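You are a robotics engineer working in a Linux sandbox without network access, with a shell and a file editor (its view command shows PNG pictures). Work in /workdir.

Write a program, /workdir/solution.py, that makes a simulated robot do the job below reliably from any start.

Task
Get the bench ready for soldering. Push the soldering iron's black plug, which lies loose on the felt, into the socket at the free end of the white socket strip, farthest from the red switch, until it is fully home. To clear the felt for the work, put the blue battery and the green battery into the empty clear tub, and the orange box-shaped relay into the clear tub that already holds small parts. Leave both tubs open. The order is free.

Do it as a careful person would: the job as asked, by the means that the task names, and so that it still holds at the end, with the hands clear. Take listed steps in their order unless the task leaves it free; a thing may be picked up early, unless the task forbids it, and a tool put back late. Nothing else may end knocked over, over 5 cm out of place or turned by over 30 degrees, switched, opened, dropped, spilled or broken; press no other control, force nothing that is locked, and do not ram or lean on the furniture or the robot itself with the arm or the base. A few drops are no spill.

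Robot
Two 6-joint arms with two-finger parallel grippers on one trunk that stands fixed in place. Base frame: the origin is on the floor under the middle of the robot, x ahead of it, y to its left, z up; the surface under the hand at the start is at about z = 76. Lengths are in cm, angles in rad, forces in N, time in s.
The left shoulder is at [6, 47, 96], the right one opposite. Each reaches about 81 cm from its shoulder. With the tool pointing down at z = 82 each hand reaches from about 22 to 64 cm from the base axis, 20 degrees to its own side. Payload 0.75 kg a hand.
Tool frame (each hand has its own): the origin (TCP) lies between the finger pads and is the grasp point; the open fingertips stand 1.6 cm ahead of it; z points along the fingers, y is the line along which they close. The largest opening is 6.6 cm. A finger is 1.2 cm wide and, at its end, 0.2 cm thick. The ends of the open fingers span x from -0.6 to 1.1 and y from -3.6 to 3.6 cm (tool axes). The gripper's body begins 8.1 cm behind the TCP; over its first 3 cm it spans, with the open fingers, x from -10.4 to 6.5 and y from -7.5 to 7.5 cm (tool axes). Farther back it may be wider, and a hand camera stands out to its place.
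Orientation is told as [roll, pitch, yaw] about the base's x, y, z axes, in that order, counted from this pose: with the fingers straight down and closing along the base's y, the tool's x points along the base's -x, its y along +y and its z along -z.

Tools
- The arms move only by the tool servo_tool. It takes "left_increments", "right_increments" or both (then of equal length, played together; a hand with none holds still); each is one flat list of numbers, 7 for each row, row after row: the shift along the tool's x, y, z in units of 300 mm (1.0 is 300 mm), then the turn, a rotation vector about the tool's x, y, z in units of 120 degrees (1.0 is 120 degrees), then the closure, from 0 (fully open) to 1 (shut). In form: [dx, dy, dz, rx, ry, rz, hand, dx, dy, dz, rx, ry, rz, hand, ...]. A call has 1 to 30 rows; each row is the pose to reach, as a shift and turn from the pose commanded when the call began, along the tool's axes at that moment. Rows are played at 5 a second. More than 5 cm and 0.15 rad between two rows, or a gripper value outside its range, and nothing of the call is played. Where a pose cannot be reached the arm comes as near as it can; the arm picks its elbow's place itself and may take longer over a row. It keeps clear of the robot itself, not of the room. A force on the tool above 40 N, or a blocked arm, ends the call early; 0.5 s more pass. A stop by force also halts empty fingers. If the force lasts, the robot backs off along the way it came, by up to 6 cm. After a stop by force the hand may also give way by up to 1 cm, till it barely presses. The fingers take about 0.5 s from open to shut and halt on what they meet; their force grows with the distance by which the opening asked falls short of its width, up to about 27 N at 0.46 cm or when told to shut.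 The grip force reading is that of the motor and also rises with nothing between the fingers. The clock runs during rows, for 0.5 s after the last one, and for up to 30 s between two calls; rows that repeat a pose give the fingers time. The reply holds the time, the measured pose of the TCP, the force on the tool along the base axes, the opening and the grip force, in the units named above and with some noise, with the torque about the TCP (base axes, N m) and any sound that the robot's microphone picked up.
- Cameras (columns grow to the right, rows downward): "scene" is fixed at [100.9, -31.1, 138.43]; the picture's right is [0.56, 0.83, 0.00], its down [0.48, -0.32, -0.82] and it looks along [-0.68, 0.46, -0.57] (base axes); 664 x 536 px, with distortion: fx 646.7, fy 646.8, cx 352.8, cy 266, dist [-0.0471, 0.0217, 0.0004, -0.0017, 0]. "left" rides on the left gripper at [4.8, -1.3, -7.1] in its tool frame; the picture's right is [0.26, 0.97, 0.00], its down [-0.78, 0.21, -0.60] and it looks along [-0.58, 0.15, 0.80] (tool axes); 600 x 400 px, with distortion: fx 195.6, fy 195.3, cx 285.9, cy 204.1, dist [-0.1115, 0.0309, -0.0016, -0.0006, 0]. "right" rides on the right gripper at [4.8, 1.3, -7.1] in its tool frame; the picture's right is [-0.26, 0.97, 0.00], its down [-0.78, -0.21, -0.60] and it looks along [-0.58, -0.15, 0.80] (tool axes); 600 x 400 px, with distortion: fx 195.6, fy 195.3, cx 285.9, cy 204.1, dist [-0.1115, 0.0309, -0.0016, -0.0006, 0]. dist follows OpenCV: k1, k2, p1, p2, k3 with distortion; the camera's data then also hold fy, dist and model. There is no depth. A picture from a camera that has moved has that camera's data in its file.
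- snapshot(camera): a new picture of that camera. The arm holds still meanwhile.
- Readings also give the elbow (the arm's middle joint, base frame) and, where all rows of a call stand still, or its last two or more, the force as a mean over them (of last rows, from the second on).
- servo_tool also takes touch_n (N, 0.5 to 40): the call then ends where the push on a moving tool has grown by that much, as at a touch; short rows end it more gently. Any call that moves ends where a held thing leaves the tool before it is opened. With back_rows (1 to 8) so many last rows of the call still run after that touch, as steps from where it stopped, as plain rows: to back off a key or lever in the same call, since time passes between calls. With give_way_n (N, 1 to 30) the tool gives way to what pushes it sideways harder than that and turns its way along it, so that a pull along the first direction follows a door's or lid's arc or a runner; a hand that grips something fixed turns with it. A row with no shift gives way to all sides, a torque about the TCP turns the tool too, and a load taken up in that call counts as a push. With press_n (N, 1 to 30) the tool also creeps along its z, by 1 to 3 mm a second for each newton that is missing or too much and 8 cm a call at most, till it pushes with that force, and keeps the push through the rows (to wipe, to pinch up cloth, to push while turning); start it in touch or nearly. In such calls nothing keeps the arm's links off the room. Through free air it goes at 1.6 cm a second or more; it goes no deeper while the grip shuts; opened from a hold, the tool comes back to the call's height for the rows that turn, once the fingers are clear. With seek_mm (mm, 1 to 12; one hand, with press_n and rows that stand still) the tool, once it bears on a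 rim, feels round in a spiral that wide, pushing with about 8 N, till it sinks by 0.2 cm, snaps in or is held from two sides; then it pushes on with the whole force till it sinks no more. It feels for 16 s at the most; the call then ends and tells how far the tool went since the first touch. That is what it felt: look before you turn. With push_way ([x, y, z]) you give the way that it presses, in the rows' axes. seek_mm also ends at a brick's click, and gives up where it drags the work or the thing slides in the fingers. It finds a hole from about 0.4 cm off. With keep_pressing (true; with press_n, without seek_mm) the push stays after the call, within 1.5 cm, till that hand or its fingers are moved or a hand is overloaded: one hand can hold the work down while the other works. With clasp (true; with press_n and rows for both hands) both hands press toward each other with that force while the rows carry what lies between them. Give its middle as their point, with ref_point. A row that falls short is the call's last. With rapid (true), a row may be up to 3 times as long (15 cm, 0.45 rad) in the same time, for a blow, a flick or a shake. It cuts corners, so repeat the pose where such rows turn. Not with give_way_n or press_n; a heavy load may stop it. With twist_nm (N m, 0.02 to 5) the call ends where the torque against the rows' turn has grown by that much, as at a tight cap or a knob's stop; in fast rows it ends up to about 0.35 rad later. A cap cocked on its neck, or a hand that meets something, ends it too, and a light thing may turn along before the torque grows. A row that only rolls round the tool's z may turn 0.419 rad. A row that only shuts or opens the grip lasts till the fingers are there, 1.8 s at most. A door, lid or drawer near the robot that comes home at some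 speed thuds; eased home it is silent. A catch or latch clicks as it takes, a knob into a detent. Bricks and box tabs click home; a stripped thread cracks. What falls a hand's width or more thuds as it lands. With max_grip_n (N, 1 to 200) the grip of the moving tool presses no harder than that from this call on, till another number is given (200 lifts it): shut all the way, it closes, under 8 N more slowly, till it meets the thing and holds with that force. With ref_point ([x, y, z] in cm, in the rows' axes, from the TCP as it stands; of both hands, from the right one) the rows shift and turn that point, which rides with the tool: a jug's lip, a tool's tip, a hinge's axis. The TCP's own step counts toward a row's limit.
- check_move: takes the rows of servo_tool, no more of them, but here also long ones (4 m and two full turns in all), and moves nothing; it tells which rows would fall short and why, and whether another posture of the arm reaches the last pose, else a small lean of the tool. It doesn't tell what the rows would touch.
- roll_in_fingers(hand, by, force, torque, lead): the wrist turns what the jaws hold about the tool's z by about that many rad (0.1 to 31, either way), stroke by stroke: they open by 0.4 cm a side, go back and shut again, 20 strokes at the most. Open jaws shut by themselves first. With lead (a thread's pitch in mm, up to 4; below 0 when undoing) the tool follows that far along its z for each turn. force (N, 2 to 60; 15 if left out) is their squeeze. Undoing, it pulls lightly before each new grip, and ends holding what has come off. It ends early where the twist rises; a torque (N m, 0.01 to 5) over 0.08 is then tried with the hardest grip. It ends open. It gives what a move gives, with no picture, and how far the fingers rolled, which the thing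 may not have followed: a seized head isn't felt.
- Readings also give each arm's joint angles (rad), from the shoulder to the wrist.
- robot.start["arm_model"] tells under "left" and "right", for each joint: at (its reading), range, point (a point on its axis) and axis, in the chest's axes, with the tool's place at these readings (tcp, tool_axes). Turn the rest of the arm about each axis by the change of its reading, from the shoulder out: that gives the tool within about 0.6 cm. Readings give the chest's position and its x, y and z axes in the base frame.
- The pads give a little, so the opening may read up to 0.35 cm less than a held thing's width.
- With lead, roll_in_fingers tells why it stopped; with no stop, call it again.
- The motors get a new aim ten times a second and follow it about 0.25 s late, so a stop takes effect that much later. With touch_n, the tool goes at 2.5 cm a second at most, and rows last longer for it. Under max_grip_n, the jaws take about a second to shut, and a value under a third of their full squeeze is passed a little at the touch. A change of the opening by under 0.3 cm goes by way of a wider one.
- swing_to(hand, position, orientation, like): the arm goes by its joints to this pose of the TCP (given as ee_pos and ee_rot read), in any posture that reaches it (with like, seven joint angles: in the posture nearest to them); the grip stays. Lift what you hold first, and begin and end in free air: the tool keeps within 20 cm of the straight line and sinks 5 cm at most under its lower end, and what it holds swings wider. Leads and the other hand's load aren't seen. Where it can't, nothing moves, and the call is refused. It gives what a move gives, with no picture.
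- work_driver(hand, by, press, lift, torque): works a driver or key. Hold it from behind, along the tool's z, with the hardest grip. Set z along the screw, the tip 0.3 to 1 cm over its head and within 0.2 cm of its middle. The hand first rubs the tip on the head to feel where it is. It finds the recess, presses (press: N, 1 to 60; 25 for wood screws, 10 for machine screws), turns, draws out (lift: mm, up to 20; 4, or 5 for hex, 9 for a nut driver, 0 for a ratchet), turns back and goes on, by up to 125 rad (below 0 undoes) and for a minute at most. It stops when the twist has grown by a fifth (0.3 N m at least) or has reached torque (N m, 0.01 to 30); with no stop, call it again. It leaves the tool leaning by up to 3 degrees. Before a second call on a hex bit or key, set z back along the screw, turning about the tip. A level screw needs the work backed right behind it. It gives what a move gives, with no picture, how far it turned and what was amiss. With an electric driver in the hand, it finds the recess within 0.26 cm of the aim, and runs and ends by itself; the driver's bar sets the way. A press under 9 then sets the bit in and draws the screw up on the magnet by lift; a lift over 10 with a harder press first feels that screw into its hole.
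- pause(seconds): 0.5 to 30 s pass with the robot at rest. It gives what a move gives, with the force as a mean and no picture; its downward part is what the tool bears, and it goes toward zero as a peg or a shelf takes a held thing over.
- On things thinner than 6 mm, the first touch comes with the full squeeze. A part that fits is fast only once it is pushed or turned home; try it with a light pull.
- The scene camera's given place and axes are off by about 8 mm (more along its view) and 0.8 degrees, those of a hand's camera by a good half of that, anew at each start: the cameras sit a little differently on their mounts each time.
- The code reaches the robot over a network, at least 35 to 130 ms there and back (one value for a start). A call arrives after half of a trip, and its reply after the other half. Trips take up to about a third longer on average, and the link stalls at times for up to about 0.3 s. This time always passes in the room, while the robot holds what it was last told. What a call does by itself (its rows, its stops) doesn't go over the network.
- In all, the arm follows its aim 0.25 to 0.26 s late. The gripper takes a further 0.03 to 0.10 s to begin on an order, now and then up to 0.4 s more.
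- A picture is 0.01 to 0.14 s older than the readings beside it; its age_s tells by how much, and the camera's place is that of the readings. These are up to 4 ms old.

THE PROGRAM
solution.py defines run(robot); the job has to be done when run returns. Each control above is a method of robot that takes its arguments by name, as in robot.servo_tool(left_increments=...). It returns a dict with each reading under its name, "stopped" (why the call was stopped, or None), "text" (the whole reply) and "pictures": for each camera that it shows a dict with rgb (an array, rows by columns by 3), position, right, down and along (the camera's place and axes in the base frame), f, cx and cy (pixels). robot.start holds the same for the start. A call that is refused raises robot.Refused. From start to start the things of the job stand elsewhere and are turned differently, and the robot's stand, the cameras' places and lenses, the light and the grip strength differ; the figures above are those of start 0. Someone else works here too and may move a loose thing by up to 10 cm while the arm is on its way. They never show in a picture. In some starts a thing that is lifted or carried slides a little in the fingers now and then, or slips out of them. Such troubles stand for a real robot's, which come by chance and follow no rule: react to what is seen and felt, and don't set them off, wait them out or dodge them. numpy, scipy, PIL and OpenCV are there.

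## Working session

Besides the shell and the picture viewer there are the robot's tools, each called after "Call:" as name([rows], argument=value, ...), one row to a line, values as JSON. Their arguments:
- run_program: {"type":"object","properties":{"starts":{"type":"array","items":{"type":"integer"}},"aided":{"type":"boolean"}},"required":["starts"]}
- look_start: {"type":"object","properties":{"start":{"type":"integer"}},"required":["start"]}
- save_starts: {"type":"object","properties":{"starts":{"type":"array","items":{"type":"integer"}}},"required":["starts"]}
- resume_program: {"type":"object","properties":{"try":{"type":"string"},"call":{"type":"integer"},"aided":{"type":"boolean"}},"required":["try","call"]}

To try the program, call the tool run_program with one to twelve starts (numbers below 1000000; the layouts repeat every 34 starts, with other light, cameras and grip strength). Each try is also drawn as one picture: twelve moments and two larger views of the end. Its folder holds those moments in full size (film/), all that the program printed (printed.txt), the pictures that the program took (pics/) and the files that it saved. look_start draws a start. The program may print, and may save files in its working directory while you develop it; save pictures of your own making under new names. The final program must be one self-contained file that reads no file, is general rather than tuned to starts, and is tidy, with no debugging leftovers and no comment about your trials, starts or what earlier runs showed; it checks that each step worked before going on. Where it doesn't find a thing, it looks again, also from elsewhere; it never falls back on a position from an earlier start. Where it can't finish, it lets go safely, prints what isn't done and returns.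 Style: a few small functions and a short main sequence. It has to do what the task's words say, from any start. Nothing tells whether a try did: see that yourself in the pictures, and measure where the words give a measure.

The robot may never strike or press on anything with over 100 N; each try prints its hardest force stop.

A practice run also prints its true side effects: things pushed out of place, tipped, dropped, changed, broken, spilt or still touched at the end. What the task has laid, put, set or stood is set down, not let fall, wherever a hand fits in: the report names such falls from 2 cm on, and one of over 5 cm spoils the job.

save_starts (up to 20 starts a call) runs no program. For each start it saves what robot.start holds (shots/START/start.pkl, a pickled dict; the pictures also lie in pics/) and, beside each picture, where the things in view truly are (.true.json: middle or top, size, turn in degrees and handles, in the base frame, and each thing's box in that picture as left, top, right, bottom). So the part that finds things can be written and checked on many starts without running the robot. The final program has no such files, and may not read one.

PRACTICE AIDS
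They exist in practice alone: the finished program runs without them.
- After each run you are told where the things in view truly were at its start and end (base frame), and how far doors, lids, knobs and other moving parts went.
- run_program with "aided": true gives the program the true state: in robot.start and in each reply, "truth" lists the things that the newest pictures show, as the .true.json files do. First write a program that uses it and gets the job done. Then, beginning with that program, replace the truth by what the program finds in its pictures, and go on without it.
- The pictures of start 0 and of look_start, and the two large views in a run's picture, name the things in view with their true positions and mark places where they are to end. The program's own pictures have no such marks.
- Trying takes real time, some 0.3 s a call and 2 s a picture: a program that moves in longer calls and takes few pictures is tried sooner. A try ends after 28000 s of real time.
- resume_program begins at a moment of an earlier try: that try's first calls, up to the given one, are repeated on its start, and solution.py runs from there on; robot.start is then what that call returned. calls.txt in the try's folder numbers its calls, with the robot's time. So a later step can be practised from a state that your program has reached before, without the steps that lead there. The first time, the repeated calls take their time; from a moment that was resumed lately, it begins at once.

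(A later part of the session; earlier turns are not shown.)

Call:
run_program(starts=[37], aided=true)

```text
start 37: the program ran to its end; ended at 392 s after 278 calls; force stops 0; side effects: none; picture: runs/011_start37/film.png
truly, at the start (base frame, cm): soldering iron plug middle [45.9, -2.4, 78.1], turned 77.0 degrees; socket middle [65.0, 19.0, 79.6], turned 90.0 degrees; penlight battery middle [34.1, 1.0, 76.7], turned -17.0 degrees; lidded spare tub middle [33.8, 13.7, 78.7], turned -159.0 degrees; penlight battery middle [52.4, 22.8, 76.7], turned 142.0 degrees; orange power relay middle [41.2, -34.3, 77.0], turned 103.0 degrees; clear parts tub middle [49.0, -11.0, 78.8], turned 90.0 degrees; small yellow transformer middle [46.4, -10.2, 77.0], turned 55.0 degrees; dark green capacitor middle [47.1, -8.5, 77.0], turned 90.0 degrees; blue relay middle [49.1, -11.1, 78.3], turned -128.0 degrees; black capacitor middle [47.3, -13.3, 77.0], turned -145.0 degrees; pale yellow disc capacitor middle [48.5, -8.9, 77.6], turned 109.0 degrees; dark purple capacitor middle [48.1, -10.8, 77.0], turned 140.0 degrees; dark grey inductor middle [48.7, -8.8, 76.9], turned 90.0 degrees; long black capacitor middle [49.9, -11.5, 77.0], turned 142.0 degrees; red film capacitor middle [50.1, -8.1, 76.7], turned 160.0 degrees
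truly, at the end (base frame, cm): soldering iron plug middle [45.9, -2.4, 78.1], turned 77.0 degrees; socket middle [65.0, 19.0, 79.6], turned 90.0 degrees; penlight battery middle [34.1, 1.0, 76.7], turned -17.0 degrees; lidded spare tub middle [33.8, 13.7, 78.7], turned -159.0 degrees; penlight battery middle [52.4, 22.8, 76.7], turned 142.0 degrees; orange power relay middle [69.1, -30.2, 77.0], turned -135.0 degrees; clear parts tub middle [49.0, -11.0, 78.8], turned 90.0 degrees; fume fan vanes middle [44.0, 60.3, 102.5], turned to -0.0 degrees (shut 0.0, open 180.0); cross screwdriver middle [35.0, -45.0, 77.5], turned 90.0 degrees; fume fan speed dial middle [44.0, 57.5, 80.7], turned to 0.0 degrees (shut 0.0, open 120.0); fume fan middle [44.0, 64.5, 95.9], turned 0.0 degrees; third right parts cabinet drawer middle [11.5, 70.9, 102.2], slid to 0.0 (shut 0.0, open 12.5); second right parts cabinet drawer middle [11.5, 70.9, 109.5], slid to 0.0 (shut 0.0, open 12.5); fume fan cord middle [52.9, 47.1, 77.0]; bottom right parts cabinet drawer middle [11.5, 70.9, 94.9], slid to 0.0 (shut 0.0, open 12.5); top right parts cabinet drawer middle [11.5, 70.9, 116.8], slid to 0.0 (shut 0.0, open 12.5)
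truly, parts that move: tweezers leg turns from 0 (shut) to 5 (open) degrees: -0 at the start, -0 to -0 on the way, -0 at the end; fume fan vanes turns from 0 (shut) to 180 (open) degrees: -0 at the start, -0 to -0 on the way, -0 at the end; fume fan speed dial turns from 0 (shut) to 120 (open) degrees: 0 at the start, 0 to 0 on the way, 0 at the end; third right parts cabinet drawer slides from 0 (shut) to 125 (open) mm: 0 at the start, 0 to 0 on the way, 0 at the end; second right parts cabinet drawer slides from 0 (shut) to 125 (open) mm: 0 at the start, 0 to 0 on the way, 0 at the end; bottom right parts cabinet drawer slides from 0 (shut) to 125 (open) mm: 0 at the start, 0 to 0 on the way, 0 at the end; top right parts cabinet drawer slides from 0 (shut) to 125 (open) mm: 0 at the start, 0 to 0 on the way, 0 at the end; bench mains switch turns from -12 (shut) to 12 (open) degrees: -12 at the start, -12 to -12 on the way, -12 at the end
[29] blue battery: the left hand has no way to take the blue battery to its tub
[36] blue battery: the left hand has no way to take the blue battery to its tub
[43] blue battery: the left hand has no way to take the blue battery to its tub
[45] Not done: blue battery
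[50] green battery: the left hand has no way to take the green battery to its tub
[57] green battery: the left hand has no way to take the green battery to its tub
[64] green battery: the left hand has no way to take the green battery to its tub
[66] Not done: green battery
[124] relay: the parts tub is not where it was
[165] relay: the relay is not where it was
[256] relay: the relay is nowhere to be seen
[258] Not done: relay
[275] plug: no way to take the plug
[277] Not done: plug
```

```bash
cd /workdir && ls && wc -l src/*.py && cat runs/011_start37/dbg.txt | head -150
```

```text
__pycache__
exp
mk.sh
pics
runs
shots
solution.py
src
start0
tools
view
  421 src/1_base.py
  186 src/2_find.py
  191 src/3_plan.py
  305 src/4_act.py
   55 src/9_dev.py
 1158 total
[1]    mv  [ 28. -37. 104.] err [-0.12  0.06  0.01] [-0.1  0.  -0. ] F [12.1, 6.2, 6.1] w 6.6
[2]    mv  [ 28.  37. 104.] err [ 0.1  -0.07  0.01] [ 0.1 -0.1  0.1] F [11.2, -7.1, 5.5] w 6.6
[3]    mv survey [39.08 22.   99.65] err [-0.13  0.1  -0.28] [ 0.3  0.3 -0.3] F [-15.0, 11.5, -6.4] w 6.6
[5]    mv survey [ 48.72  24.   102.16] err [-0.04  0.11  0.19] [-0.   0.1  0.2] F [-20.7, 9.9, -9.0] w 6.6
[7]    mv survey [52.58 28.   99.02] err [ 0.01 -0.1   0.17] [-0.2 -0.2  0. ] F [18.6, -9.4, 2.9] w 6.6
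[9]    mv survey [52.72 14.2  96.55] err [ 0.09  0.11 -0.07] [ 0.2 -0.2 -0.2] F [-16.0, 11.8, -2.3] w 6.6
[11]    mv survey [43.77  3.23 99.41] err [-0.04 -0.15  0.07] [-0.4  0.3  0.1] F [-17.8, 22.8, -8.4] w 6.6
[13]    mv survey [35.92  4.05 98.2 ] err [ 0.11  0.05 -0.43] [ 0.5  0.1 -0. ] F [15.2, -22.5, 2.2] w 6.6
[15]    mv survey [43.73  9.73 90.49] err [0.04 0.07 0.36] [-0.1 -0.5 -0.3] F [2.7, -2.4, 7.5] w 6.6
[17]    mv survey [42.76  7.35 89.32] err [-0.09 -0.05 -0.06] [ 0.1 -0.   0. ] F [-18.1, 18.7, -3.1] w 6.6
[19]    mv survey [43.93  7.7  90.  ] err [-0.02  0.02 -0.1 ] [0.1 0.3 0.3] F [-13.8, 15.7, -2.1] w 6.6
[21]    mv survey [41.33  9.33 88.76] err [-0.1  -0.04  0.09] [-0.2  0.2 -0.3] F [12.6, -16.4, -3.4] w 6.6
[23]    mv survey [41.87 10.39 90.18] err [ 0.11  0.1  -0.2 ] [ 0.2 -0.4  0.2] F [-12.5, 17.9, -1.6] w 6.6
[24] cal left [-0.04  0.21  0.01  0.13 -0.02  2.38] [ 0.64 -0.51 -0.22] [-0.1   0.11 -0.29] [0.14]
[24] find_part blue battery [34.03  0.94 76.7 ] y163.1 t0.0 TRUE [([34.1, 1.0, 76.7], -17.0, 0), ([52.4, 22.8, 76.7], 142.0, 0)]
[24] find_part green battery [52.48 22.67 76.7 ] y143.1 t0.0 TRUE [([34.1, 1.0, 76.7], -17.0, 0), ([52.4, 22.8, 76.7], 142.0, 0)]
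[24] find_part relay [ 41.03 -35.67  77.  ] y101.3 t0.0 TRUE [([41.2, -34.3, 77.0], 103.0, 0)]
[24] find_tubs  {'parts tub': '[62.  43.2 76. ] y0.0 t0.0', 'empty tub': '[62.2 18.8 76. ] y0.0 t0.0'} TRUE [([33.8, 13.7, 78.7], -159.0, 0), ([49.0, -11.0, 78.8], 90.0, 0)]
[24] find_plug  [64.73 36.39 78.33] y-159.9 t2.1 TRUE [([45.9, -2.4, 78.1], 77.0, 1)]
[24] find_strip  [63.96 19.11 80.  ] y1.2 t0.0 
[26]    mv pick_part/locate [33.94 -0.69 91.65] err [-0.11  0.03  0.05] [ 0.1  0.2 -0.1] F [-14.5, 25.2, -4.9] w 6.6
[28]    mv pick_part/locate [35.51  0.27 91.65] err [ 0.07  0.07 -0.08] [ 0.  -0.1  0.2] F [-8.1, 12.0, -0.4] w 6.6
[29] find_part blue battery [34.08  0.97 76.7 ] y162.5 t0.0 TRUE [([34.1, 1.0, 76.7], -17.0, 0), ([52.4, 22.8, 76.7], 142.0, 0)]
[29] tub_drop blue battery None 
[29] tub_drop blue battery None 
[29] tub_drop blue battery None 
[29] tub_drop blue battery None 
[29] tub_drop blue battery None 
[29] tub_drop blue battery None 
[29] PRINT blue battery: the left hand has no way to take the blue battery to its tub
[31]    mv recover [35.63  0.33 91.57] err [ 0.01 -0.01 -0.  ] [-0.  0. -0.] F [-6.3, 9.3, 0.7] w 6.6
[33]    mv pick_part/locate [33.99 -0.66 91.65] err [-0.07 -0.16  0.31] [-0.  -0.3  0.2] F [-10.3, 19.5, -6.6] w 6.6
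[35]    mv pick_part/locate [35.57  0.31 91.65] err [0.11 0.02 0.16] [-0.1 -0.  -0.2] F [-13.1, 20.5, -5.9] w 6.6
[36] find_part blue battery [34.09  0.95 76.7 ] y162.9 t0.0 TRUE [([34.1, 1.0, 76.7], -17.0, 0), ([52.4, 22.8, 76.7], 142.0, 0)]
[36] tub_drop blue battery None 
[36] tub_drop blue battery None 
[36] tub_drop blue battery None 
[36] tub_drop blue battery None 
[36] tub_drop blue battery None 
[36] tub_drop blue battery None 
[36] PRINT blue battery: the left hand has no way to take the blue battery to its tub
[38]    mv recover [35.68  0.36 91.87] err [-0.03  0.04 -0.26] [0.1 0.1 0.1] F [13.0, -20.2, 4.2] w 6.6
[40]    mv pick_part/locate [34.   -0.67 91.65] err [-0.1  -0.02  0.24] [-0.3 -0.1 -0.2] F [-5.0, 10.3, 0.2] w 6.6
[42]    mv pick_part/locate [35.56  0.29 91.65] err [ 0.12  0.09 -0.23] [ 0.2  0.1 -0.1] F [-12.8, 18.7, -3.0] w 6.6
[43] find_part blue battery [34.06  0.93 76.7 ] y162.3 t0.0 TRUE [([34.1, 1.0, 76.7], -17.0, 0), ([52.4, 22.8, 76.7], 142.0, 0)]
[43] tub_drop blue battery None 
[43] tub_drop blue battery None 
[43] tub_drop blue battery None 
[43] tub_drop blue battery None 
[43] tub_drop blue battery None 
[43] tub_drop blue battery None 
[43] PRINT blue battery: the left hand has no way to take the blue battery to its tub
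[45]    mv recover [35.7   0.4  91.42] err [ 0.03  0.03 -0.11] [0.1 0.1 0. ] F [6.0, -10.4, 5.0] w 6.6
[45] PRINT Not done: blue battery
[47]    mv pick_part/locate [53.76 20.67 91.6 ] err [-0.03 -0.15  0.06] [-0.  -0.1  0.3] F [-26.1, 13.7, -4.4] w 6.6
[49]    mv pick_part/locate [54.85 22.76 91.6 ] err [-0.1   0.28 -0.51] [ 0.5  0.5 -0.3] F [4.1, -3.3, 2.7] w 6.6
[50] find_part green battery [52.39 22.73 76.7 ] y142.1 t0.0 TRUE [([34.1, 1.0, 76.7], -17.0, 0), ([52.4, 22.8, 76.7], 142.0, 0)]
[50] tub_drop green battery None 
[50] tub_drop green battery None 
[50] tub_drop green battery None 
[50] tub_drop green battery None 
[50] tub_drop green battery None 
[50] tub_drop green battery None 
[50] PRINT green battery: the left hand has no way to take the green battery to its tub
[52]    mv recover [54.77 23.04 91.09] err [-0.    0.01  0.  ] [-0. -0.  0.] F [-1.7, -0.4, -0.1] w 6.6
[54]    mv pick_part/locate [53.71 20.69 91.6 ] err [-0.01 -0.28  0.04] [-0.1 -0.2  0.1] F [-8.9, 5.2, -6.8] w 6.6
[56]    mv pick_part/locate [54.82 22.81 91.59] err [-0.01  0.2  -0.06] [ 0.1  0.2 -0.2] F [7.2, -4.0, -3.8] w 6.6
[57] find_part green battery [52.42 22.71 76.7 ] y143.1 t0.0 TRUE [([34.1, 1.0, 76.7], -17.0, 0), ([52.4, 22.8, 76.7], 142.0, 0)]
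[57] tub_drop green battery None 
[57] tub_drop green battery None 
[57] tub_drop green battery None 
[57] tub_drop green battery None 
[57] tub_drop green battery None 
[57] tub_drop green battery None 
[57] PRINT green battery: the left hand has no way to take the green battery to its tub
[59]    mv recover [54.82 23.02 91.62] err [0.03 0.1  0.01] [0.  0.  0.2] F [7.6, -3.8, -4.1] w 6.6
[61]    mv pick_part/locate [53.72 20.68 91.6 ] err [-0.01 -0.28  0.19] [-0.5 -0.4 -0.1] F [-9.4, 6.1, -7.9] w 6.6
[63]    mv pick_part/locate [54.83 22.79 91.6 ] err [0.12 0.26 0.26] [ 0.2 -0.2  0.5] F [-23.0, 11.8, -5.4] w 6.6
[64] find_part green battery [52.41 22.7  76.7 ] y141.3 t0.0 TRUE [([34.1, 1.0, 76.7], -17.0, 0), ([52.4, 22.8, 76.7], 142.0, 0)]
[64] tub_drop green battery None 
[64] tub_drop green battery None 
[64] tub_drop green battery None 
[64] tub_drop green battery None 
[64] tub_drop green battery None 
[64] tub_drop green battery None 
[64] PRINT green battery: the left hand has no way to take the green battery to its tub
[66]    mv recover [54.95 23.06 91.9 ] err [-0.02  0.   -0.14] [0.  0.1 0. ] F [14.8, -6.2, 5.2] w 6.6
[66] PRINT Not done: green battery
[67]    mv  [ 28.  37. 104.] err [-0.1  -0.23  0.36] [-0.2 -0.7 -0.7] F [11.8, -6.0, 5.2] w 6.6
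[68]    mv  [ 28. -37. 104.] err [-0.22 -0.14  0.2 ] [ 0.3 -0.6 -0.1] F [-10.0, -3.0, -5.4] w 6.6
[69]    mv survey [ 39.08 -30.    99.65] err [ 0.38  0.06 -1.  ] [-0.4  1.  -0.1] F [-14.7, -6.6, -4.0] w 6.6
[71]    mv survey [ 48.72 -32.   102.16] err [-0.27 -0.06  0.3 ] [ 0.  -0.2  0.1] F [-16.8, -5.7, -5.0] w 6.6
[73]    mv survey [ 52.58 -36.    99.02] err [ 0.   -0.06  0.13] [-0.1  0.1 -0.2] F [17.6, 6.1, 1.9] w 6.6
[75]    mv survey [ 52.72 -22.2   96.55] err [0.13 0.04 0.03] [ 0.1 -0.1 -0.2] F [-13.5, -7.6, -1.3] w 6.6
[77]    mv survey [ 44.26 -10.62  99.75] err [0.07 0.01 0.05] [ 0.  -0.1  0.3] F [-14.1, -13.5, -5.5] w 6.6
[79]    mv survey [ 35.92 -12.05  98.2 ] err [ 0.02  0.09 -0.4 ] [-0.1  0.4  0. ] F [12.9, 14.1, -0.4] w 6.6
[81]    mv survey [ 43.73 -17.73  90.49] err [ 0.02 -0.05  0.2 ] [-0.2 -0.3  0.2] F [-2.8, -0.3, 3.5] w 6.6
[83]    mv survey [ 42.76 -15.35  89.32] err [-0.05  0.07  0.04] [0.2 0.3 0. ] F [-14.1, -11.3, -2.1] w 6.6
[85]    mv survey [ 43.93 -15.7   90.  ] err [0.   0.07 0.13] [-0.1 -0.1  0.1] F [-14.9, -13.6, -2.8] w 6.6
[87]    mv survey [ 41.33 -17.33  88.76] err [-0.17 -0.08 -0.11] [ 0.1  0.1 -0.2] F [12.5, 10.9, -5.0] w 6.6
[89]    mv survey [ 41.87 -18.39  90.18] err [ 0.05  0.11 -0.13] [0.3 0.2 0.2] F [-9.8, -9.8, -0.2] w 6.6
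[90] cal right [-0.15  0.01  0.21  2.96  1.36  1.04] [-0.19 -0.42 -0.01] [-0.47 -0.08  0.08] [0.06]
[90] find_part blue battery [32.74  1.69 76.7 ] y161.6 t0.0 TRUE [([34.1, 1.0, 76.7], -17.0, 0), ([52.4, 22.8, 76.7], 142.0, 0)]
[90] find_part green battery None TRUE [([34.1, 1.0, 76.7], -17.0, 0), ([52.4, 22.8, 76.7], 142.0, 0)]
[90] find_part relay [ 40.28 -33.77  77.  ] y104.0 t0.0 TRUE [([41.2, -34.3, 77.0], 103.0, 0)]
[90] find_tubs  {'parts tub': '[ 70.6 -36.   76. ] y0.0 t0.0'} TRUE [([33.8, 13.7, 78.7], -159.0, 0), ([49.0, -11.0, 78.8], 90.0, 0)]
[92]    mv pick_part/locate [ 43.28 -33.98  92.  ] err [-0.02 -0.17 -0.11] [ 0. -0. -0.] F [0.3, 0.4, -9.7] w 6.6
[94]    mv pick_part/locate [ 42.36 -31.61  92.  ] err [-0.04  0.15  0.3 ] [-0.2 -0.2  0.2] F [2.3, -0.7, -6.3] w 6.6
[95] find_part relay [ 40.27 -33.57  77.  ] y102.5 t0.0 TRUE [([41.2, -34.3, 77.0], 103.0, 0)]
[95] tub_drop relay None 
[95] tub_drop relay None 
[95] tub_drop relay [ 70.94 -36.    78.58] y180.0 t30.0 
[97]    mv pick_part [ 41.69 -33.25  89.  ] err [-0.18 -0.09 -0.01] [-0.   0.2  0. ] F [15.0, 6.1, -2.7] w 4.71
[98]    mv pick_part [ 41.69 -33.25  86.  ] err [-0.07 -0.14 -0.21] [-0.1  0.1 -0.4] F [2.4, 0.6, 6.5] w 4.71
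[99] find_part relay [ 40.37 -33.67  77.  ] y104.0 t0.0 TRUE [([41.2, -34.3, 77.0], 103.0, 0)]
[100]    mv pick_part/close_on [ 41.62 -33.39  89.  ] err [0.14 0.18 0.28] [ 0.2 -0.3  0.5] F [0.9, 0.1, -9.9] w 4.71
[101]    mv pick_part/close_on [ 40.32 -33.56  89.  ] err [-0.1  -0.05 -0.13] [-0.2 -0.1 -0.1] F [15.2, 6.1, -2.3] w 4.71
[102]    mv pick_part/close_on [ 40.32 -33.56  81.93] err [-0.12 -0.22 -0.15] [-0.2  0.3 -0.5] F [0.8, 0.5, 7.9] w 4.71
[103]    mv pick_part/close_on [ 40.32 -33.56  81.93] err [0.1  0.14 0.01] [0.2 0.1 0.4] F [-7.7, -4.0, 1.8] w 4.71
[104]    mv pick_part/close_on [ 40.32 -33.56  78.93] err [-0.07  0.08 -0.13] [-0.1  0.1  0.3] F [3.0, 1.6, 6.9] w 4.71
[105]    mv pick_part/close_on [ 40.32 -33.56  77.93] err [ 0.05 -0.13  0.  ] [-0.1  0.1 -0.3] F [1.6, 1.4, 7.7] w 4.71
[106]    mv pick_part/close_on [ 40.32 -33.56  77.93] err [ 0.05 -0.13 -0.03] [-0.   0.1 -0.4] F [1.1, 0.7, 2.9] w 4.71
[108]    mv put_part/locate [ 40.32 -33.65  89.  ] err [0.   0.25 0.3 ] [ 0.2 -0.4  0.6] F [0.8, 1.2, -11.2] w 2.82
[109]    mv put_part/locate [ 66.38 -35.66  90.66] err [-0.06 -0.33  0.16] [ 0.   0.1 -0.5] F [-27.0, -6.4, -3.2] w 2.82
[111]    mv put_part/locate [ 66.74 -37.71  90.66] err [ 0.09 -0.04 -0.  ] [-0.1 -0.4 -0.1] F [-26.6, -2.1, -1.7] w 2.82
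[112] find_tubs  {} TRUE [([33.8, 13.7, 78.7], -159.0, 0), ([49.0, -11.0, 78.8], 90.0, 0)]
[113]    mv put_part/locate [ 61.78 -34.16 101.19] err [ 0.02  0.23 -0.44] [-0.2  0.3 -0.1] F [-7.8, -2.7, -6.9] w 2.82
[115]    mv put_part/locate [ 63.34 -37.24 102.11] err [ 0.03 -0.18  0.54] [-0.1 -0.6 -0. ] F [-23.1, -2.8, -6.7] w 2.82
[117]    mv put_part/locate [ 62.89 -40.65 101.19] err [-0.09  0.03 -0.11] [0.2 0.5 0.2] F [-27.1, -0.4, -8.9] w 2.82
[118] find_tubs  {} TRUE [([33.8, 13.7, 78.7], -159.0, 0), ([49.0, -11.0, 78.8], 90.0, 0)]
[119]    mv put_part/locate [ 65.2  -35.49  90.31] err [ 0.02  0.07 -0.04] [ 0.1 -0.1  0.1] F [-26.1, -9.5, -3.3] w 2.82
[121]    mv put_part/locate [ 67.33 -36.56  90.91] err [ 0.03 -0.22  0.06] [-0.1 -0.2 -0.3] F [-25.6, -3.6, -2.7] w 2.82
[123]    mv put_part/locate [ 65.68 -38.28  90.31] err [0.01 0.06 0.01] [-0.2  0.1  0.1] F [-27.9, -0.2, -2.4] w 2.82
[124] find_tubs  {} TRUE [([33.8, 13.7, 78.7], -159.0, 0), ([49.0, -11.0, 78.8], 90.0, 0)]
[124] PRINT relay: the parts tub is not where it was
[126]    mv recover [ 65.62 -38.23  90.32] err [-0.01  0.02 -0.1 ] [0.  0.2 0.1] F [16.5, 1.2, 2.7] w 4.0
[127]    mv survey [ 39.08 -30.    99.65] err [-0.08  0.1  -0.08] [0.2 0.2 0.4] F [16.0, 6.2, 0.4] w 4.0
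[129]    mv survey [ 48.72 -32.   102.16] err [ 0.02  0.02 -0.05] [ 0.1 -0.1 -0. ] F [-15.2, -5.6, -4.6] w 4.0
[131]    mv survey [ 52.58 -36.    99.02] err [-0.03 -0.01  0.15] [-0. -0.  0.] F [17.5, 6.5, 2.4] w 4.0
[133]    mv survey [ 52.72 -22.2   96.55] err [0.08 0.03 0.05] [ 0.1 -0.1 -0.2] F [-11.5, -5.2, 0.5] w 4.0
[135]    mv survey [ 44.26 -10.62  99.75] err [-0.12 -0.07 -0.18] [ 0.3  0.2 -0. ] F [-14.2, -14.6, -6.0] w 4.0
[137]    mv survey [ 35.92 -12.05  98.2 ] err [-0.04  0.03 -0.23] [-0.2  0.3 -0.1] F [12.8, 14.5, 1.0] w 4.0
[139]    mv survey [ 43.73 -17.73  90.49] err [ 0.17 -0.02  0.09] [-0.2 -0.4  0.4] F [1.1, 1.6, 5.1] w 4.0
[141]    mv survey [ 42.76 -15.35  89.32] err [0.04 0.12 0.08] [ 0.1 -0.   0. ] F [-14.1, -11.8, -1.7] w 4.0
[143]    mv survey [ 43.93 -15.7   90.  ] err [-0.05  0.06  0.04] [0.2 0.  0.3] F [-15.1, -12.6, -1.3] w 4.0
[145]    mv survey [ 41.33 -17.33  88.76] err [ 0.   -0.09  0.08] [-0.2  0.2 -0.3] F [12.6, 12.0, -4.5] w 4.0
[147]    mv survey [ 41.87 -18.39  90.18] err [-0.    0.   -0.18] [ 0.3 -0.3 -0.3] F [-12.6, -13.2, -1.9] w 4.0
[148] find_part blue battery [32.65  1.68 76.7 ] y164.1 t0.0 TRUE [([34.1, 1.0, 76.7], -17.0, 0), ([52.4, 22.8, 76.7], 142.0, 0)]
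[148] find_part green battery None TRUE [([34.1, 1.0, 76.7], -17.0, 0), ([52.4, 22.8, 76.7], 142.0, 0)]
[148] find_part relay None TRUE [([69.1, -30.2, 77.0], -135.0, 180)]
```

```bash
cd /workdir && cat src/1_base.py
```

```text
"""Gets the bench ready for soldering: batteries and relay into their tubs, the plug into its socket.

Each arm first calibrates itself on the felt's pattern. All things are then found with the hand
cameras, and looked at again just before they are touched. Lengths are in cm, poses 4 x 4 matrices.
"""
import itertools
from collections import namedtuple

import cv2
import numpy as np
from numpy.linalg import inv, norm
from scipy import ndimage
from scipy.optimize import minimize
from scipy.spatial.transform import Rotation

FELT = 76.0             # height of the bench
TRAVEL = 89.0           # height at which the hands travel
OPEN = 6.6              # the grippers' largest opening
REACH = 56.5            # farthest the wrist goes from the shoulder


class Setback(Exception):
    """A step did not work; the chore may be tried again."""


# ---------------------------------------------------------------- geometry

def frame(position=(0, 0, 0), axes=np.eye(3)):
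    pose = np.eye(4)
    pose[:3, :3], pose[:3, 3] = axes, position
    return pose


def turn(vector):
    return cv2.Rodrigues(np.asarray(vector, float))[0]


def turn_of(pose):
    return Rotation.from_matrix(pose[:3, :3]).as_rotvec()


def nudge(six):
    """The pose given by a shift and a rotation vector."""
    return frame(six[:3], turn(six[3:6]))


def carry(pose, points):
    return np.asarray(points, float) @ pose[:3, :3].T + pose[:3, 3]


def heading(degrees):
    return turn([0, 0, np.radians(degrees)])


def bearing(vector):
    return np.degrees(np.arctan2(vector[1], vector[0]))


def wrap(degrees):
    return (degrees + 180) % 360 - 180


def raised(pose, height):
    return frame((0, 0, height)) @ pose


def pointing(azimuth, lean, sideways=0):
    """Tool axes with the fingers down, their tips leaning toward the azimuth (degrees)."""
    return heading(azimuth) @ turn([0, -np.radians(lean), 0]) @ turn([np.radians(sideways), 0, 0]) @ np.diag([-1, 1, -1])


def circle(radius, height=0.0, count=48):
    angles = np.arange(count) * 2 * np.pi / count
    return np.c_[radius * np.cos(angles), radius * np.sin(angles), np.full(count, height)]


def grid(low, high, height, step):
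    x, y = np.meshgrid(np.arange(low[0], high[0], step), np.arange(low[1], high[1], step), indexing="ij")
    return np.stack([x, y, np.full_like(x, height)], -1)


# ---------------------------------------------------------------- arms

class Chain:
    """An arm's kinematics."""
    JOINTS = [0, 1, 3, 4, 5, 6]

    def __init__(self, start, side):
        model = start["arm_model"][side]
        chest = frame(start["chest position"], np.array(start["chest axes"]).T)
        self.rest = np.array(model["at"])[self.JOINTS]
        self.limits = np.array(model["range"])[self.JOINTS]
        self.points = carry(chest, model["point"])[self.JOINTS]
        axes = (np.array(model["axis"]) @ chest[:3, :3].T)[self.JOINTS]
        self.axes = axes / norm(axes, axis=1, keepdims=True)
        self.tool = chest @ frame(model["tcp"], Rotation.from_matrix(np.array(model["tool_axes"]).T).as_matrix())
        self.shoulder = self.points[1]
        self.wrist = carry(inv(self.tool), self.points[4])

    def forward(self, angles):
        """The tool's pose and its Jacobian."""
        pose, joints = np.eye(4), []
        for point, axis, angle in zip(self.points, self.axes, angles - self.rest):
            joints.append((carry(pose, point), pose[:3, :3] @ axis))
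            rotation = turn(axis * angle)
            pose = pose @ frame(point - rotation @ point, rotation)
        pose = pose @ self.tool
        points, axes = np.array(joints).transpose(1, 0, 2)
        return pose, np.r_[np.cross(axes, pose[:3, 3] - points).T, axes.T]

    def inverse(self, goal, angles):
        for _ in range(25):
            pose, jacobian = self.forward(angles)
            miss = np.r_[goal[:3, 3] - pose[:3, 3], turn_of(goal @ inv(pose))]
            step = np.linalg.lstsq(jacobian, miss, rcond=None)[0]
            angles = angles + step * min(1, 0.4 / (abs(step).max() + 1e-12))
            if abs(step).max() < 1e-4:
                break
        return angles

    def stretch(self, pose):
        """From the shoulder to the wrist, with the tool at this pose."""
        return carry(pose, self.wrist) - self.shoulder


class Arm:
    """An arm that moves to true poses, allowing for its joints' offsets, sag and friction."""
    PLAY = np.radians([0.18, 1.1, 0.5, 0.12, 0.18, 0.18])
    GIVE = np.array([0, 1 / 200, 1 / 500, 0, 1 / 500, 0]) / 100     # rad for each N cm
    SAG = np.radians([0, 1.3, 0.5, 0, 0, 0]) / 50

    def __init__(self, robot, side):
        self.robot, self.side, self.chain = robot, side, Chain(robot.start, side)
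        self.outward = 1 if side == "left" else -1
        self.errors = np.zeros(13)          # six joint offsets, six of the camera's mount, the height
        self.opening = OPEN
        self.read(robot.start)
        picture = robot.start["pictures"][side]
        axes = Rotation.from_matrix(np.array([picture[key] for key in ("right", "down", "along")]).T).as_matrix()
        self.mount = inv(self.pose) @ frame(picture["position"], axes)
        self.lens = Lens(picture)
        self.play, self.bias = np.zeros(6), np.zeros(6)
        self.command = self.angles + self.sag(self.angles)

    def read(self, reply):
        axes = Rotation.from_euler("xyz", reply[self.side + "_ee_rot"]).as_matrix() @ np.diag([-1, 1, -1])
        guess = np.array(reply[self.side + "_joint angles"])[Chain.JOINTS]
        self.angles = self.chain.inverse(frame(reply[self.side + "_ee_pos"], axes), guess)
        self.width = reply[self.side + "_width"]

    def tool_at(self, angles, errors):
        return raised(self.chain.forward(angles + errors[:6])[0], errors[12])

    def camera_at(self, angles, errors):
        return self.tool_at(angles, errors) @ self.mount @ nudge(errors[6:12])

    @property
    def pose(self):
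        return self.tool_at(self.angles, self.errors)

    def angles_for(self, pose, near):
        return self.chain.inverse(raised(pose, -self.errors[12]), near + self.errors[:6]) - self.errors[:6]

    def sag(self, angles):
        return self.SAG * self.chain.forward(angles)[1][2]

    def within_reach(self, pose, reach=REACH):
        """The pose, drawn toward the shoulder as far as needed."""
        stretch = self.chain.stretch(pose)
        return frame(stretch * min(0, reach / norm(stretch) - 1)) @ pose

    def send(self, commands):
        """Plays joint commands as rows of the tool."""
        for first in range(0, len(commands), 28):
            batch = commands[first:first + 28]
            back = inv(self.chain.forward(self.command)[0])
            steps = [back @ self.chain.forward(angles)[0] for angles in batch + batch[-1:]]
            rows = [[*step[:3, 3] / 30, *turn_of(step) / np.radians(120), 1 - self.opening / OPEN] for step in steps]
            reply = self.robot.servo_tool(**{self.side + "_increments": np.ravel(rows).tolist()})
            self.read(reply)
            self.command = self.angles if reply["stopped"] else batch[-1]
            if reply["stopped"]:
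                raise Setback(f"the {self.side} arm was stopped: {reply['stopped']}")

    def move(self, goal, pace=2.0, touching=False):
        """Moves straight to the goal. In free air, what it misses by is allowed for from then on."""
        start, angles, commands = self.pose, self.angles, []
        shift, rotation = goal[:3, 3] - start[:3, 3], turn_of(goal @ inv(start))
        count = int(max(norm(shift) / pace, norm(rotation) / 0.1)) + 1
        for part in np.arange(1, count + 1) / count:
            waypoint = frame(start[:3, 3] + shift * part, turn(rotation * part) @ start[:3, :3])
            previous, angles = angles, self.angles_for(self.within_reach(waypoint, REACH + 1.5), angles)
            self.play = np.clip(self.play + 5 * (angles - previous), -self.PLAY, self.PLAY)
            commands.append(angles + self.sag(angles) + self.play + self.bias)
        self.send(commands)
        if not touching:
            self.bias = np.clip(self.bias + angles - self.angles, -0.06, 0.06)

    def bear_down(self, force):
        """Pushes straight down, with about this force, on what the hand touches."""
        levers = self.chain.forward(self.angles)[1][2]
        self.play = -self.PLAY * np.sign(levers) * (self.GIVE > 0)
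        goal = self.angles + self.sag(self.angles) + self.play + self.bias - force * self.GIVE * levers
        self.send([self.command + (goal - self.command) * part for part in (0.25, 0.5, 0.75, 1, 1)])

    def settle(self, goal, tolerance=0.15, tries=5):
        for _ in range(tries):
            self.move(goal)
            if norm(self.pose[:3, 3] - goal[:3, 3]) < tolerance:
                break

    def travel(self, goal):
        """Rises to travelling height, goes over to the goal and down to it."""
        goal = self.within_reach(goal)
        if self.pose[2, 3] < TRAVEL - 1.5:
            self.move(self.within_reach(raised(self.pose, TRAVEL - self.pose[2, 3])))
        if goal[2, 3] < TRAVEL - 1:
            self.move(self.within_reach(raised(goal, TRAVEL - goal[2, 3])), pace=2.5)
        self.move(goal, pace=2.5)

    def grip(self, opening):
        self.opening = opening
        self.send([self.command] * 4)

    def look(self):
        return View(self, self.robot.snapshot(camera=self.side)["pictures"][self.side]["rgb"])

    def look_at(self, point, axes, distance):
        """Takes a picture with the point in the part that the fingers leave free."""
        distance = max(distance, (TRAVEL - 3 - point[2] + 3 * axes[2, 0]) / -axes[2, 2])
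        self.travel(frame(point - distance * axes[:, 2] - 3 * axes[:, 0], axes))
        return self.look()

    def park(self):
        self.travel(frame((28, 37 * self.outward, 104), pointing(0, 0)))


# ---------------------------------------------------------------- pictures

class Lens:
    def __init__(self, picture):
        self.focal, self.centre = np.array([picture["f"], picture["fy"]]), np.array([picture["cx"], picture["cy"]])
        self.distortion = np.array(picture["dist"], float)
        matrix = np.r_[np.c_[np.diag(self.focal), self.centre], [[0, 0, 1]]]
        pixels = grid((0, 0), picture["rgb"].shape, 0, 1.0)[..., 1::-1]
        slopes = cv2.undistortPointsIter(pixels.reshape(-1, 1, 2), matrix, self.distortion, None, None, (3, 30, 1e-4))
        self.slopes = slopes.reshape(pixels.shape).astype(np.float32)

    def pixels(self, points):
        """Pixels of points given in the camera's frame; far outside for points out of its sight."""
        ahead = points[..., 2] > 0.4 * norm(points, axis=-1)
        x, y = (points[..., k] / np.where(ahead, points[..., 2], 1e9) for k in (0, 1))
        k1, k2, p1, p2, k3 = self.distortion
        square = x * x + y * y
        gain = 1 + square * (k1 + square * (k2 + square * k3))
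        bent = np.stack([x * gain + 2 * p1 * x * y + p2 * (square + 2 * x * x),
                         y * gain + 2 * p2 * x * y + p1 * (square + 2 * y * y)], -1)
        return np.where(ahead[..., None], bent * self.focal + self.centre, -99)

    def covered_by(self, points):
        """The pixels covered by the convex hull of points given in the camera's frame."""
        corners = cv2.convexHull((points[:, :2] / np.maximum(points[:, 2:], 0.2)).astype(np.float32))[:, 0]
        covered = np.ones(self.slopes.shape[:2], bool)
        for corner, edge in zip(corners, np.roll(corners, -1, 0) - corners):
            covered &= (self.slopes[..., 0] - corner[0]) * edge[1] <= (self.slopes[..., 1] - corner[1]) * edge[0]
        return covered


FINGER_PARTS = (    # corners of two convex parts of a finger; tool axes, y from the pad's face
    [(0.86, 0, 1.6), (-0.6, 0, 1.6), (0.86, 0.2, 1.6), (-0.6, 0.2, 1.6),
     (0.4, 0, -5.5), (-1.2, 0, -5.5), (2.03, 2.18, -3.5), (-1.1, 2.18, -3.5)],
    [(2.3, 0.3, -4.1), (-1.2, 0.3, -4.1), (2.3, 3.3, -3.8), (-2.3, 3.3, -3.8),
     (3.3, 0.3, -6.9), (-1.2, 0.3, -7.5), (3.3, 3.3, -6.9), (-2.3, 3.3, -7.5)])


def colour_layers(rgb):
    """What each pixel may show, as pictures by name."""
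    smooth = cv2.GaussianBlur(rgb.astype(np.float32), (0, 0), 0.8)
    red, green, blue = smooth.transpose(2, 0, 1)
    hue, saturation, value = cv2.cvtColor(smooth, cv2.COLOR_RGB2HSV).transpose(2, 0, 1)
    reddish = (abs(wrap(hue)) < 16) & (saturation > 0.33) & (value > 35)
    level = np.median(value[reddish]) if reddish.any() else 140
    return {"felt": reddish & (value > 0.3 * level),
            "blue": (abs(hue - 212) < 25) & (saturation > 0.3) & (value > 0.15 * level),
            "green": (abs(hue - 115) < 45) & (saturation > 0.25) & (value > 0.15 * level),
            "orange": (abs(hue - 38) < 19) & (saturation > 0.15) & (value > 0.55 * level),
            "dark": (value < 0.6 * level) & (red - green < 0.16 * level),
            "white": (saturation < 0.25) & (value > 0.7 * level),
            "veil": (blue + 5) / (red + 5),
            "light": np.log(red + 10),
            "red": rgb[..., 0] / level}


class View:
    """A hand camera's picture, with the joint angles at which it was taken."""

    def __init__(self, arm, rgb):
        self.arm, self.angles, self.rgb = arm, arm.angles, rgb
        self.pose = arm.camera_at(self.angles, arm.errors)
        self.tool = arm.pose
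        to_camera = inv(self.pose) @ self.tool
        hidden = np.zeros(rgb.shape[:2], bool)
        for part, side in itertools.product(FINGER_PARTS, (1, -1)):
            hidden |= arm.lens.covered_by(carry(to_camera, np.add(part, (0, arm.width / 2, 0)) * (1, side, 1)))
        hidden = ndimage.binary_dilation(hidden, iterations=3)
        self.layers = {name: np.where(hidden, np.nan, layer).astype(np.float32)
                       for name, layer in colour_layers(rgb).items()}

    def pixels(self, points):
        return self.arm.lens.pixels(carry(inv(self.pose), points))

    def at_pixels(self, layer, pixels):
        return ndimage.map_coordinates(self.layers[layer], [pixels[..., 1], pixels[..., 0]], order=1, cval=np.nan)

    def at(self, layer, points):
        """The layer's values at these points of the room; nan where they are not seen."""
        return self.at_pixels(layer, self.pixels(points))


def seen_mean(values, axis=None, least=1):
    count = np.isfinite(values).sum(axis)
    return np.where(count >= least, np.nansum(values, axis) / np.maximum(count, 1), np.nan)


def votes(views, layer, points):
    """The layer's mean at these points; views count the more, the steeper they look down on them."""
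    total = weights = 0
    for view in views:
        values, rays = view.at(layer, points), view.pose[:3, 3] - points
        weight = np.isfinite(values) * (rays[..., 2] / norm(rays, axis=-1)) ** 4
        total, weights = total + weight * np.nan_to_num(values), weights + weight
    return np.where(weights > 0.06, total / np.maximum(weights, 0.06), np.nan)


# ---------------------------------------------------------------- calibration

SURVEY = (  # the point looked at (y toward the arm's own side), distance, azimuth, lean
    ((34, 22), 24, 0, -5), ((48, 24), 26, 0, 5), ((60, 28), 24, 0, 25), ((60, 10), 22, -30, 30),
    ((48, 0), 24, -35, 18), ((36, 4), 22, -30, 8), ((45, 5), 15, -75, 30), ((43, 8), 13, -110, 10),
    ((42, 10), 14, -50, 0), ((45, 8), 13, -20, 30), ((43, 12), 14, 55, 20))
USUAL_ERRORS = np.array([0.02, 0.015, 0.015, 0.04, 0.03, 0.03] + [0.3] * 3 + [0.008] * 3 + [0.15])


def survey(arm):
    """Pictures of the arm's half of the bench, from many postures."""
    middle = 0 if arm.side == "left" else -8
    return [arm.look_at(np.array([x, middle + y * arm.outward, FELT]), pointing(azimuth * arm.outward, lean), distance)
            for (x, y), distance, azimuth, lean in SURVEY]


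def felt_pattern(view, points):
    """The felt's stains and specks at a grid of points, and where plain felt is seen."""
    plain = (view.at("felt", points) > 0.99).astype(np.uint8)
    plain = cv2.erode(plain, np.ones((5, 5))).astype(np.float32)
    light = np.nan_to_num(view.at("light", points)) * plain
    fine, coarse = (cv2.GaussianBlur(light, (0, 0), blur) / (cv2.GaussianBlur(plain, (0, 0), blur) + 1e-6) for blur in (1, 5))
    return np.clip(fine - coarse, -0.08, 0.08) * plain, plain


def peak_of(scores):
    """Where a map of correlations has a distinct peak, from its middle; else None."""
    row, column = np.unravel_index(scores.argmax(), scores.shape)
    if scores[row, column] < 0.6 or min(row, column) == 0 or max(row, column) == len(scores) - 1:
        return None
    (a, b, c), (d, e, f), (g, h, i) = scores[row - 1:row + 2, column - 1:column + 2]
    bend = np.array([[b + h - 2 * e, (a + i - c - g) / 4], [(a + i - c - g) / 4, d + f - 2 * e]])
    if np.linalg.eigvalsh(bend)[1] > -0.02:
        return None
    return np.array([row, column]) - len(scores) // 2 - np.linalg.solve(bend, [(h - b) / 2, (f - d) / 2])


def match_felt(views, step, search, half=14):
    """Spots of the felt seen in two views: the views' numbers, and the ray of each."""
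    middle = np.mean([view.pose[:2, 3] for view in views], 0)
    points, margin = grid(middle - (16, 34), middle + (32, 34), FELT, step), half + search
    patterns = [felt_pattern(view, points) for view in views]
    usable = [np.pad(cv2.blur(plain, (2 * half, 2 * half)) * plain > 0.7, margin) for _, plain in patterns]
    patterns = [np.pad(pattern, margin) for pattern, _ in patterns]
    pairs, rays = [], []
    for i, j in itertools.combinations(range(len(views)), 2):
        spots = cv2.goodFeaturesToTrack(patterns[i], 40, 0.02, 11, mask=np.uint8(usable[i] & usable[j]), blockSize=9)
        for column, row in [] if spots is None else spots[:, 0].astype(int):
            patch, around = (patterns[k][row - size:row + size + 1, column - size:column + size + 1]
                             for k, size in ((i, half), (j, margin)))
            shift = peak_of(cv2.matchTemplate(around, patch, cv2.TM_CCOEFF_NORMED))
            if shift is not None:
                spot = points[row - margin, column - margin]
                pairs.append((i, j))
                rays.append((carry(inv(views[i].pose), spot), carry(inv(views[j].pose), spot + [*shift * step, 0])))
    return np.array(pairs), np.array(rays)


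def robust_fit(misses, values, usual, rounds=10):
    """Brings the misses (in units of their noise) near zero, with values of about the usual size."""
    for number in range(rounds):
        miss = misses(values)
        slopes = np.array([misses(values + change) - miss for change in np.diag(usual) * 1e-3]).T * 1e3
        weights = 1 / (1 + (miss / max(1, 4 - number / 2)) ** 2)
        values = values - usual * np.linalg.solve(slopes.T * weights @ slopes + np.eye(len(usual)),
                                                  slopes.T * weights @ miss + values / usual)
    return values, misses(values)


def calibrate(arm, views):
    """Finds the arm's errors, as those with which all views agree about the felt."""
    for step, search, noise in ((0.3, 22, 0.8), (0.2, 8, 0.25), (0.12, 4, 0.08)):
        pairs, rays = match_felt(views, step, search)
        if len(pairs) < 60:
            raise Setback("too little of the felt's pattern is seen")

        def misses(errors):
            poses = np.array([arm.camera_at(view.angles, errors) for view in views])[pairs]
            along = np.einsum("nkij,nkj->nki", poses[..., :3, :3], rays)
            spots = poses[..., :2, 3] + along[..., :2] * (FELT - poses[..., 2:3, 3]) / along[..., 2:]
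            return (spots[:, 0] - spots[:, 1]).ravel() / noise

        arm.errors, miss = robust_fit(misses, arm.errors, USUAL_ERRORS)
        for view in views:
            view.pose = arm.camera_at(view.angles, arm.errors)
    if np.median(abs(miss)) > 1:
        raise Setback(f"the {arm.side} arm's pictures do not agree")
```

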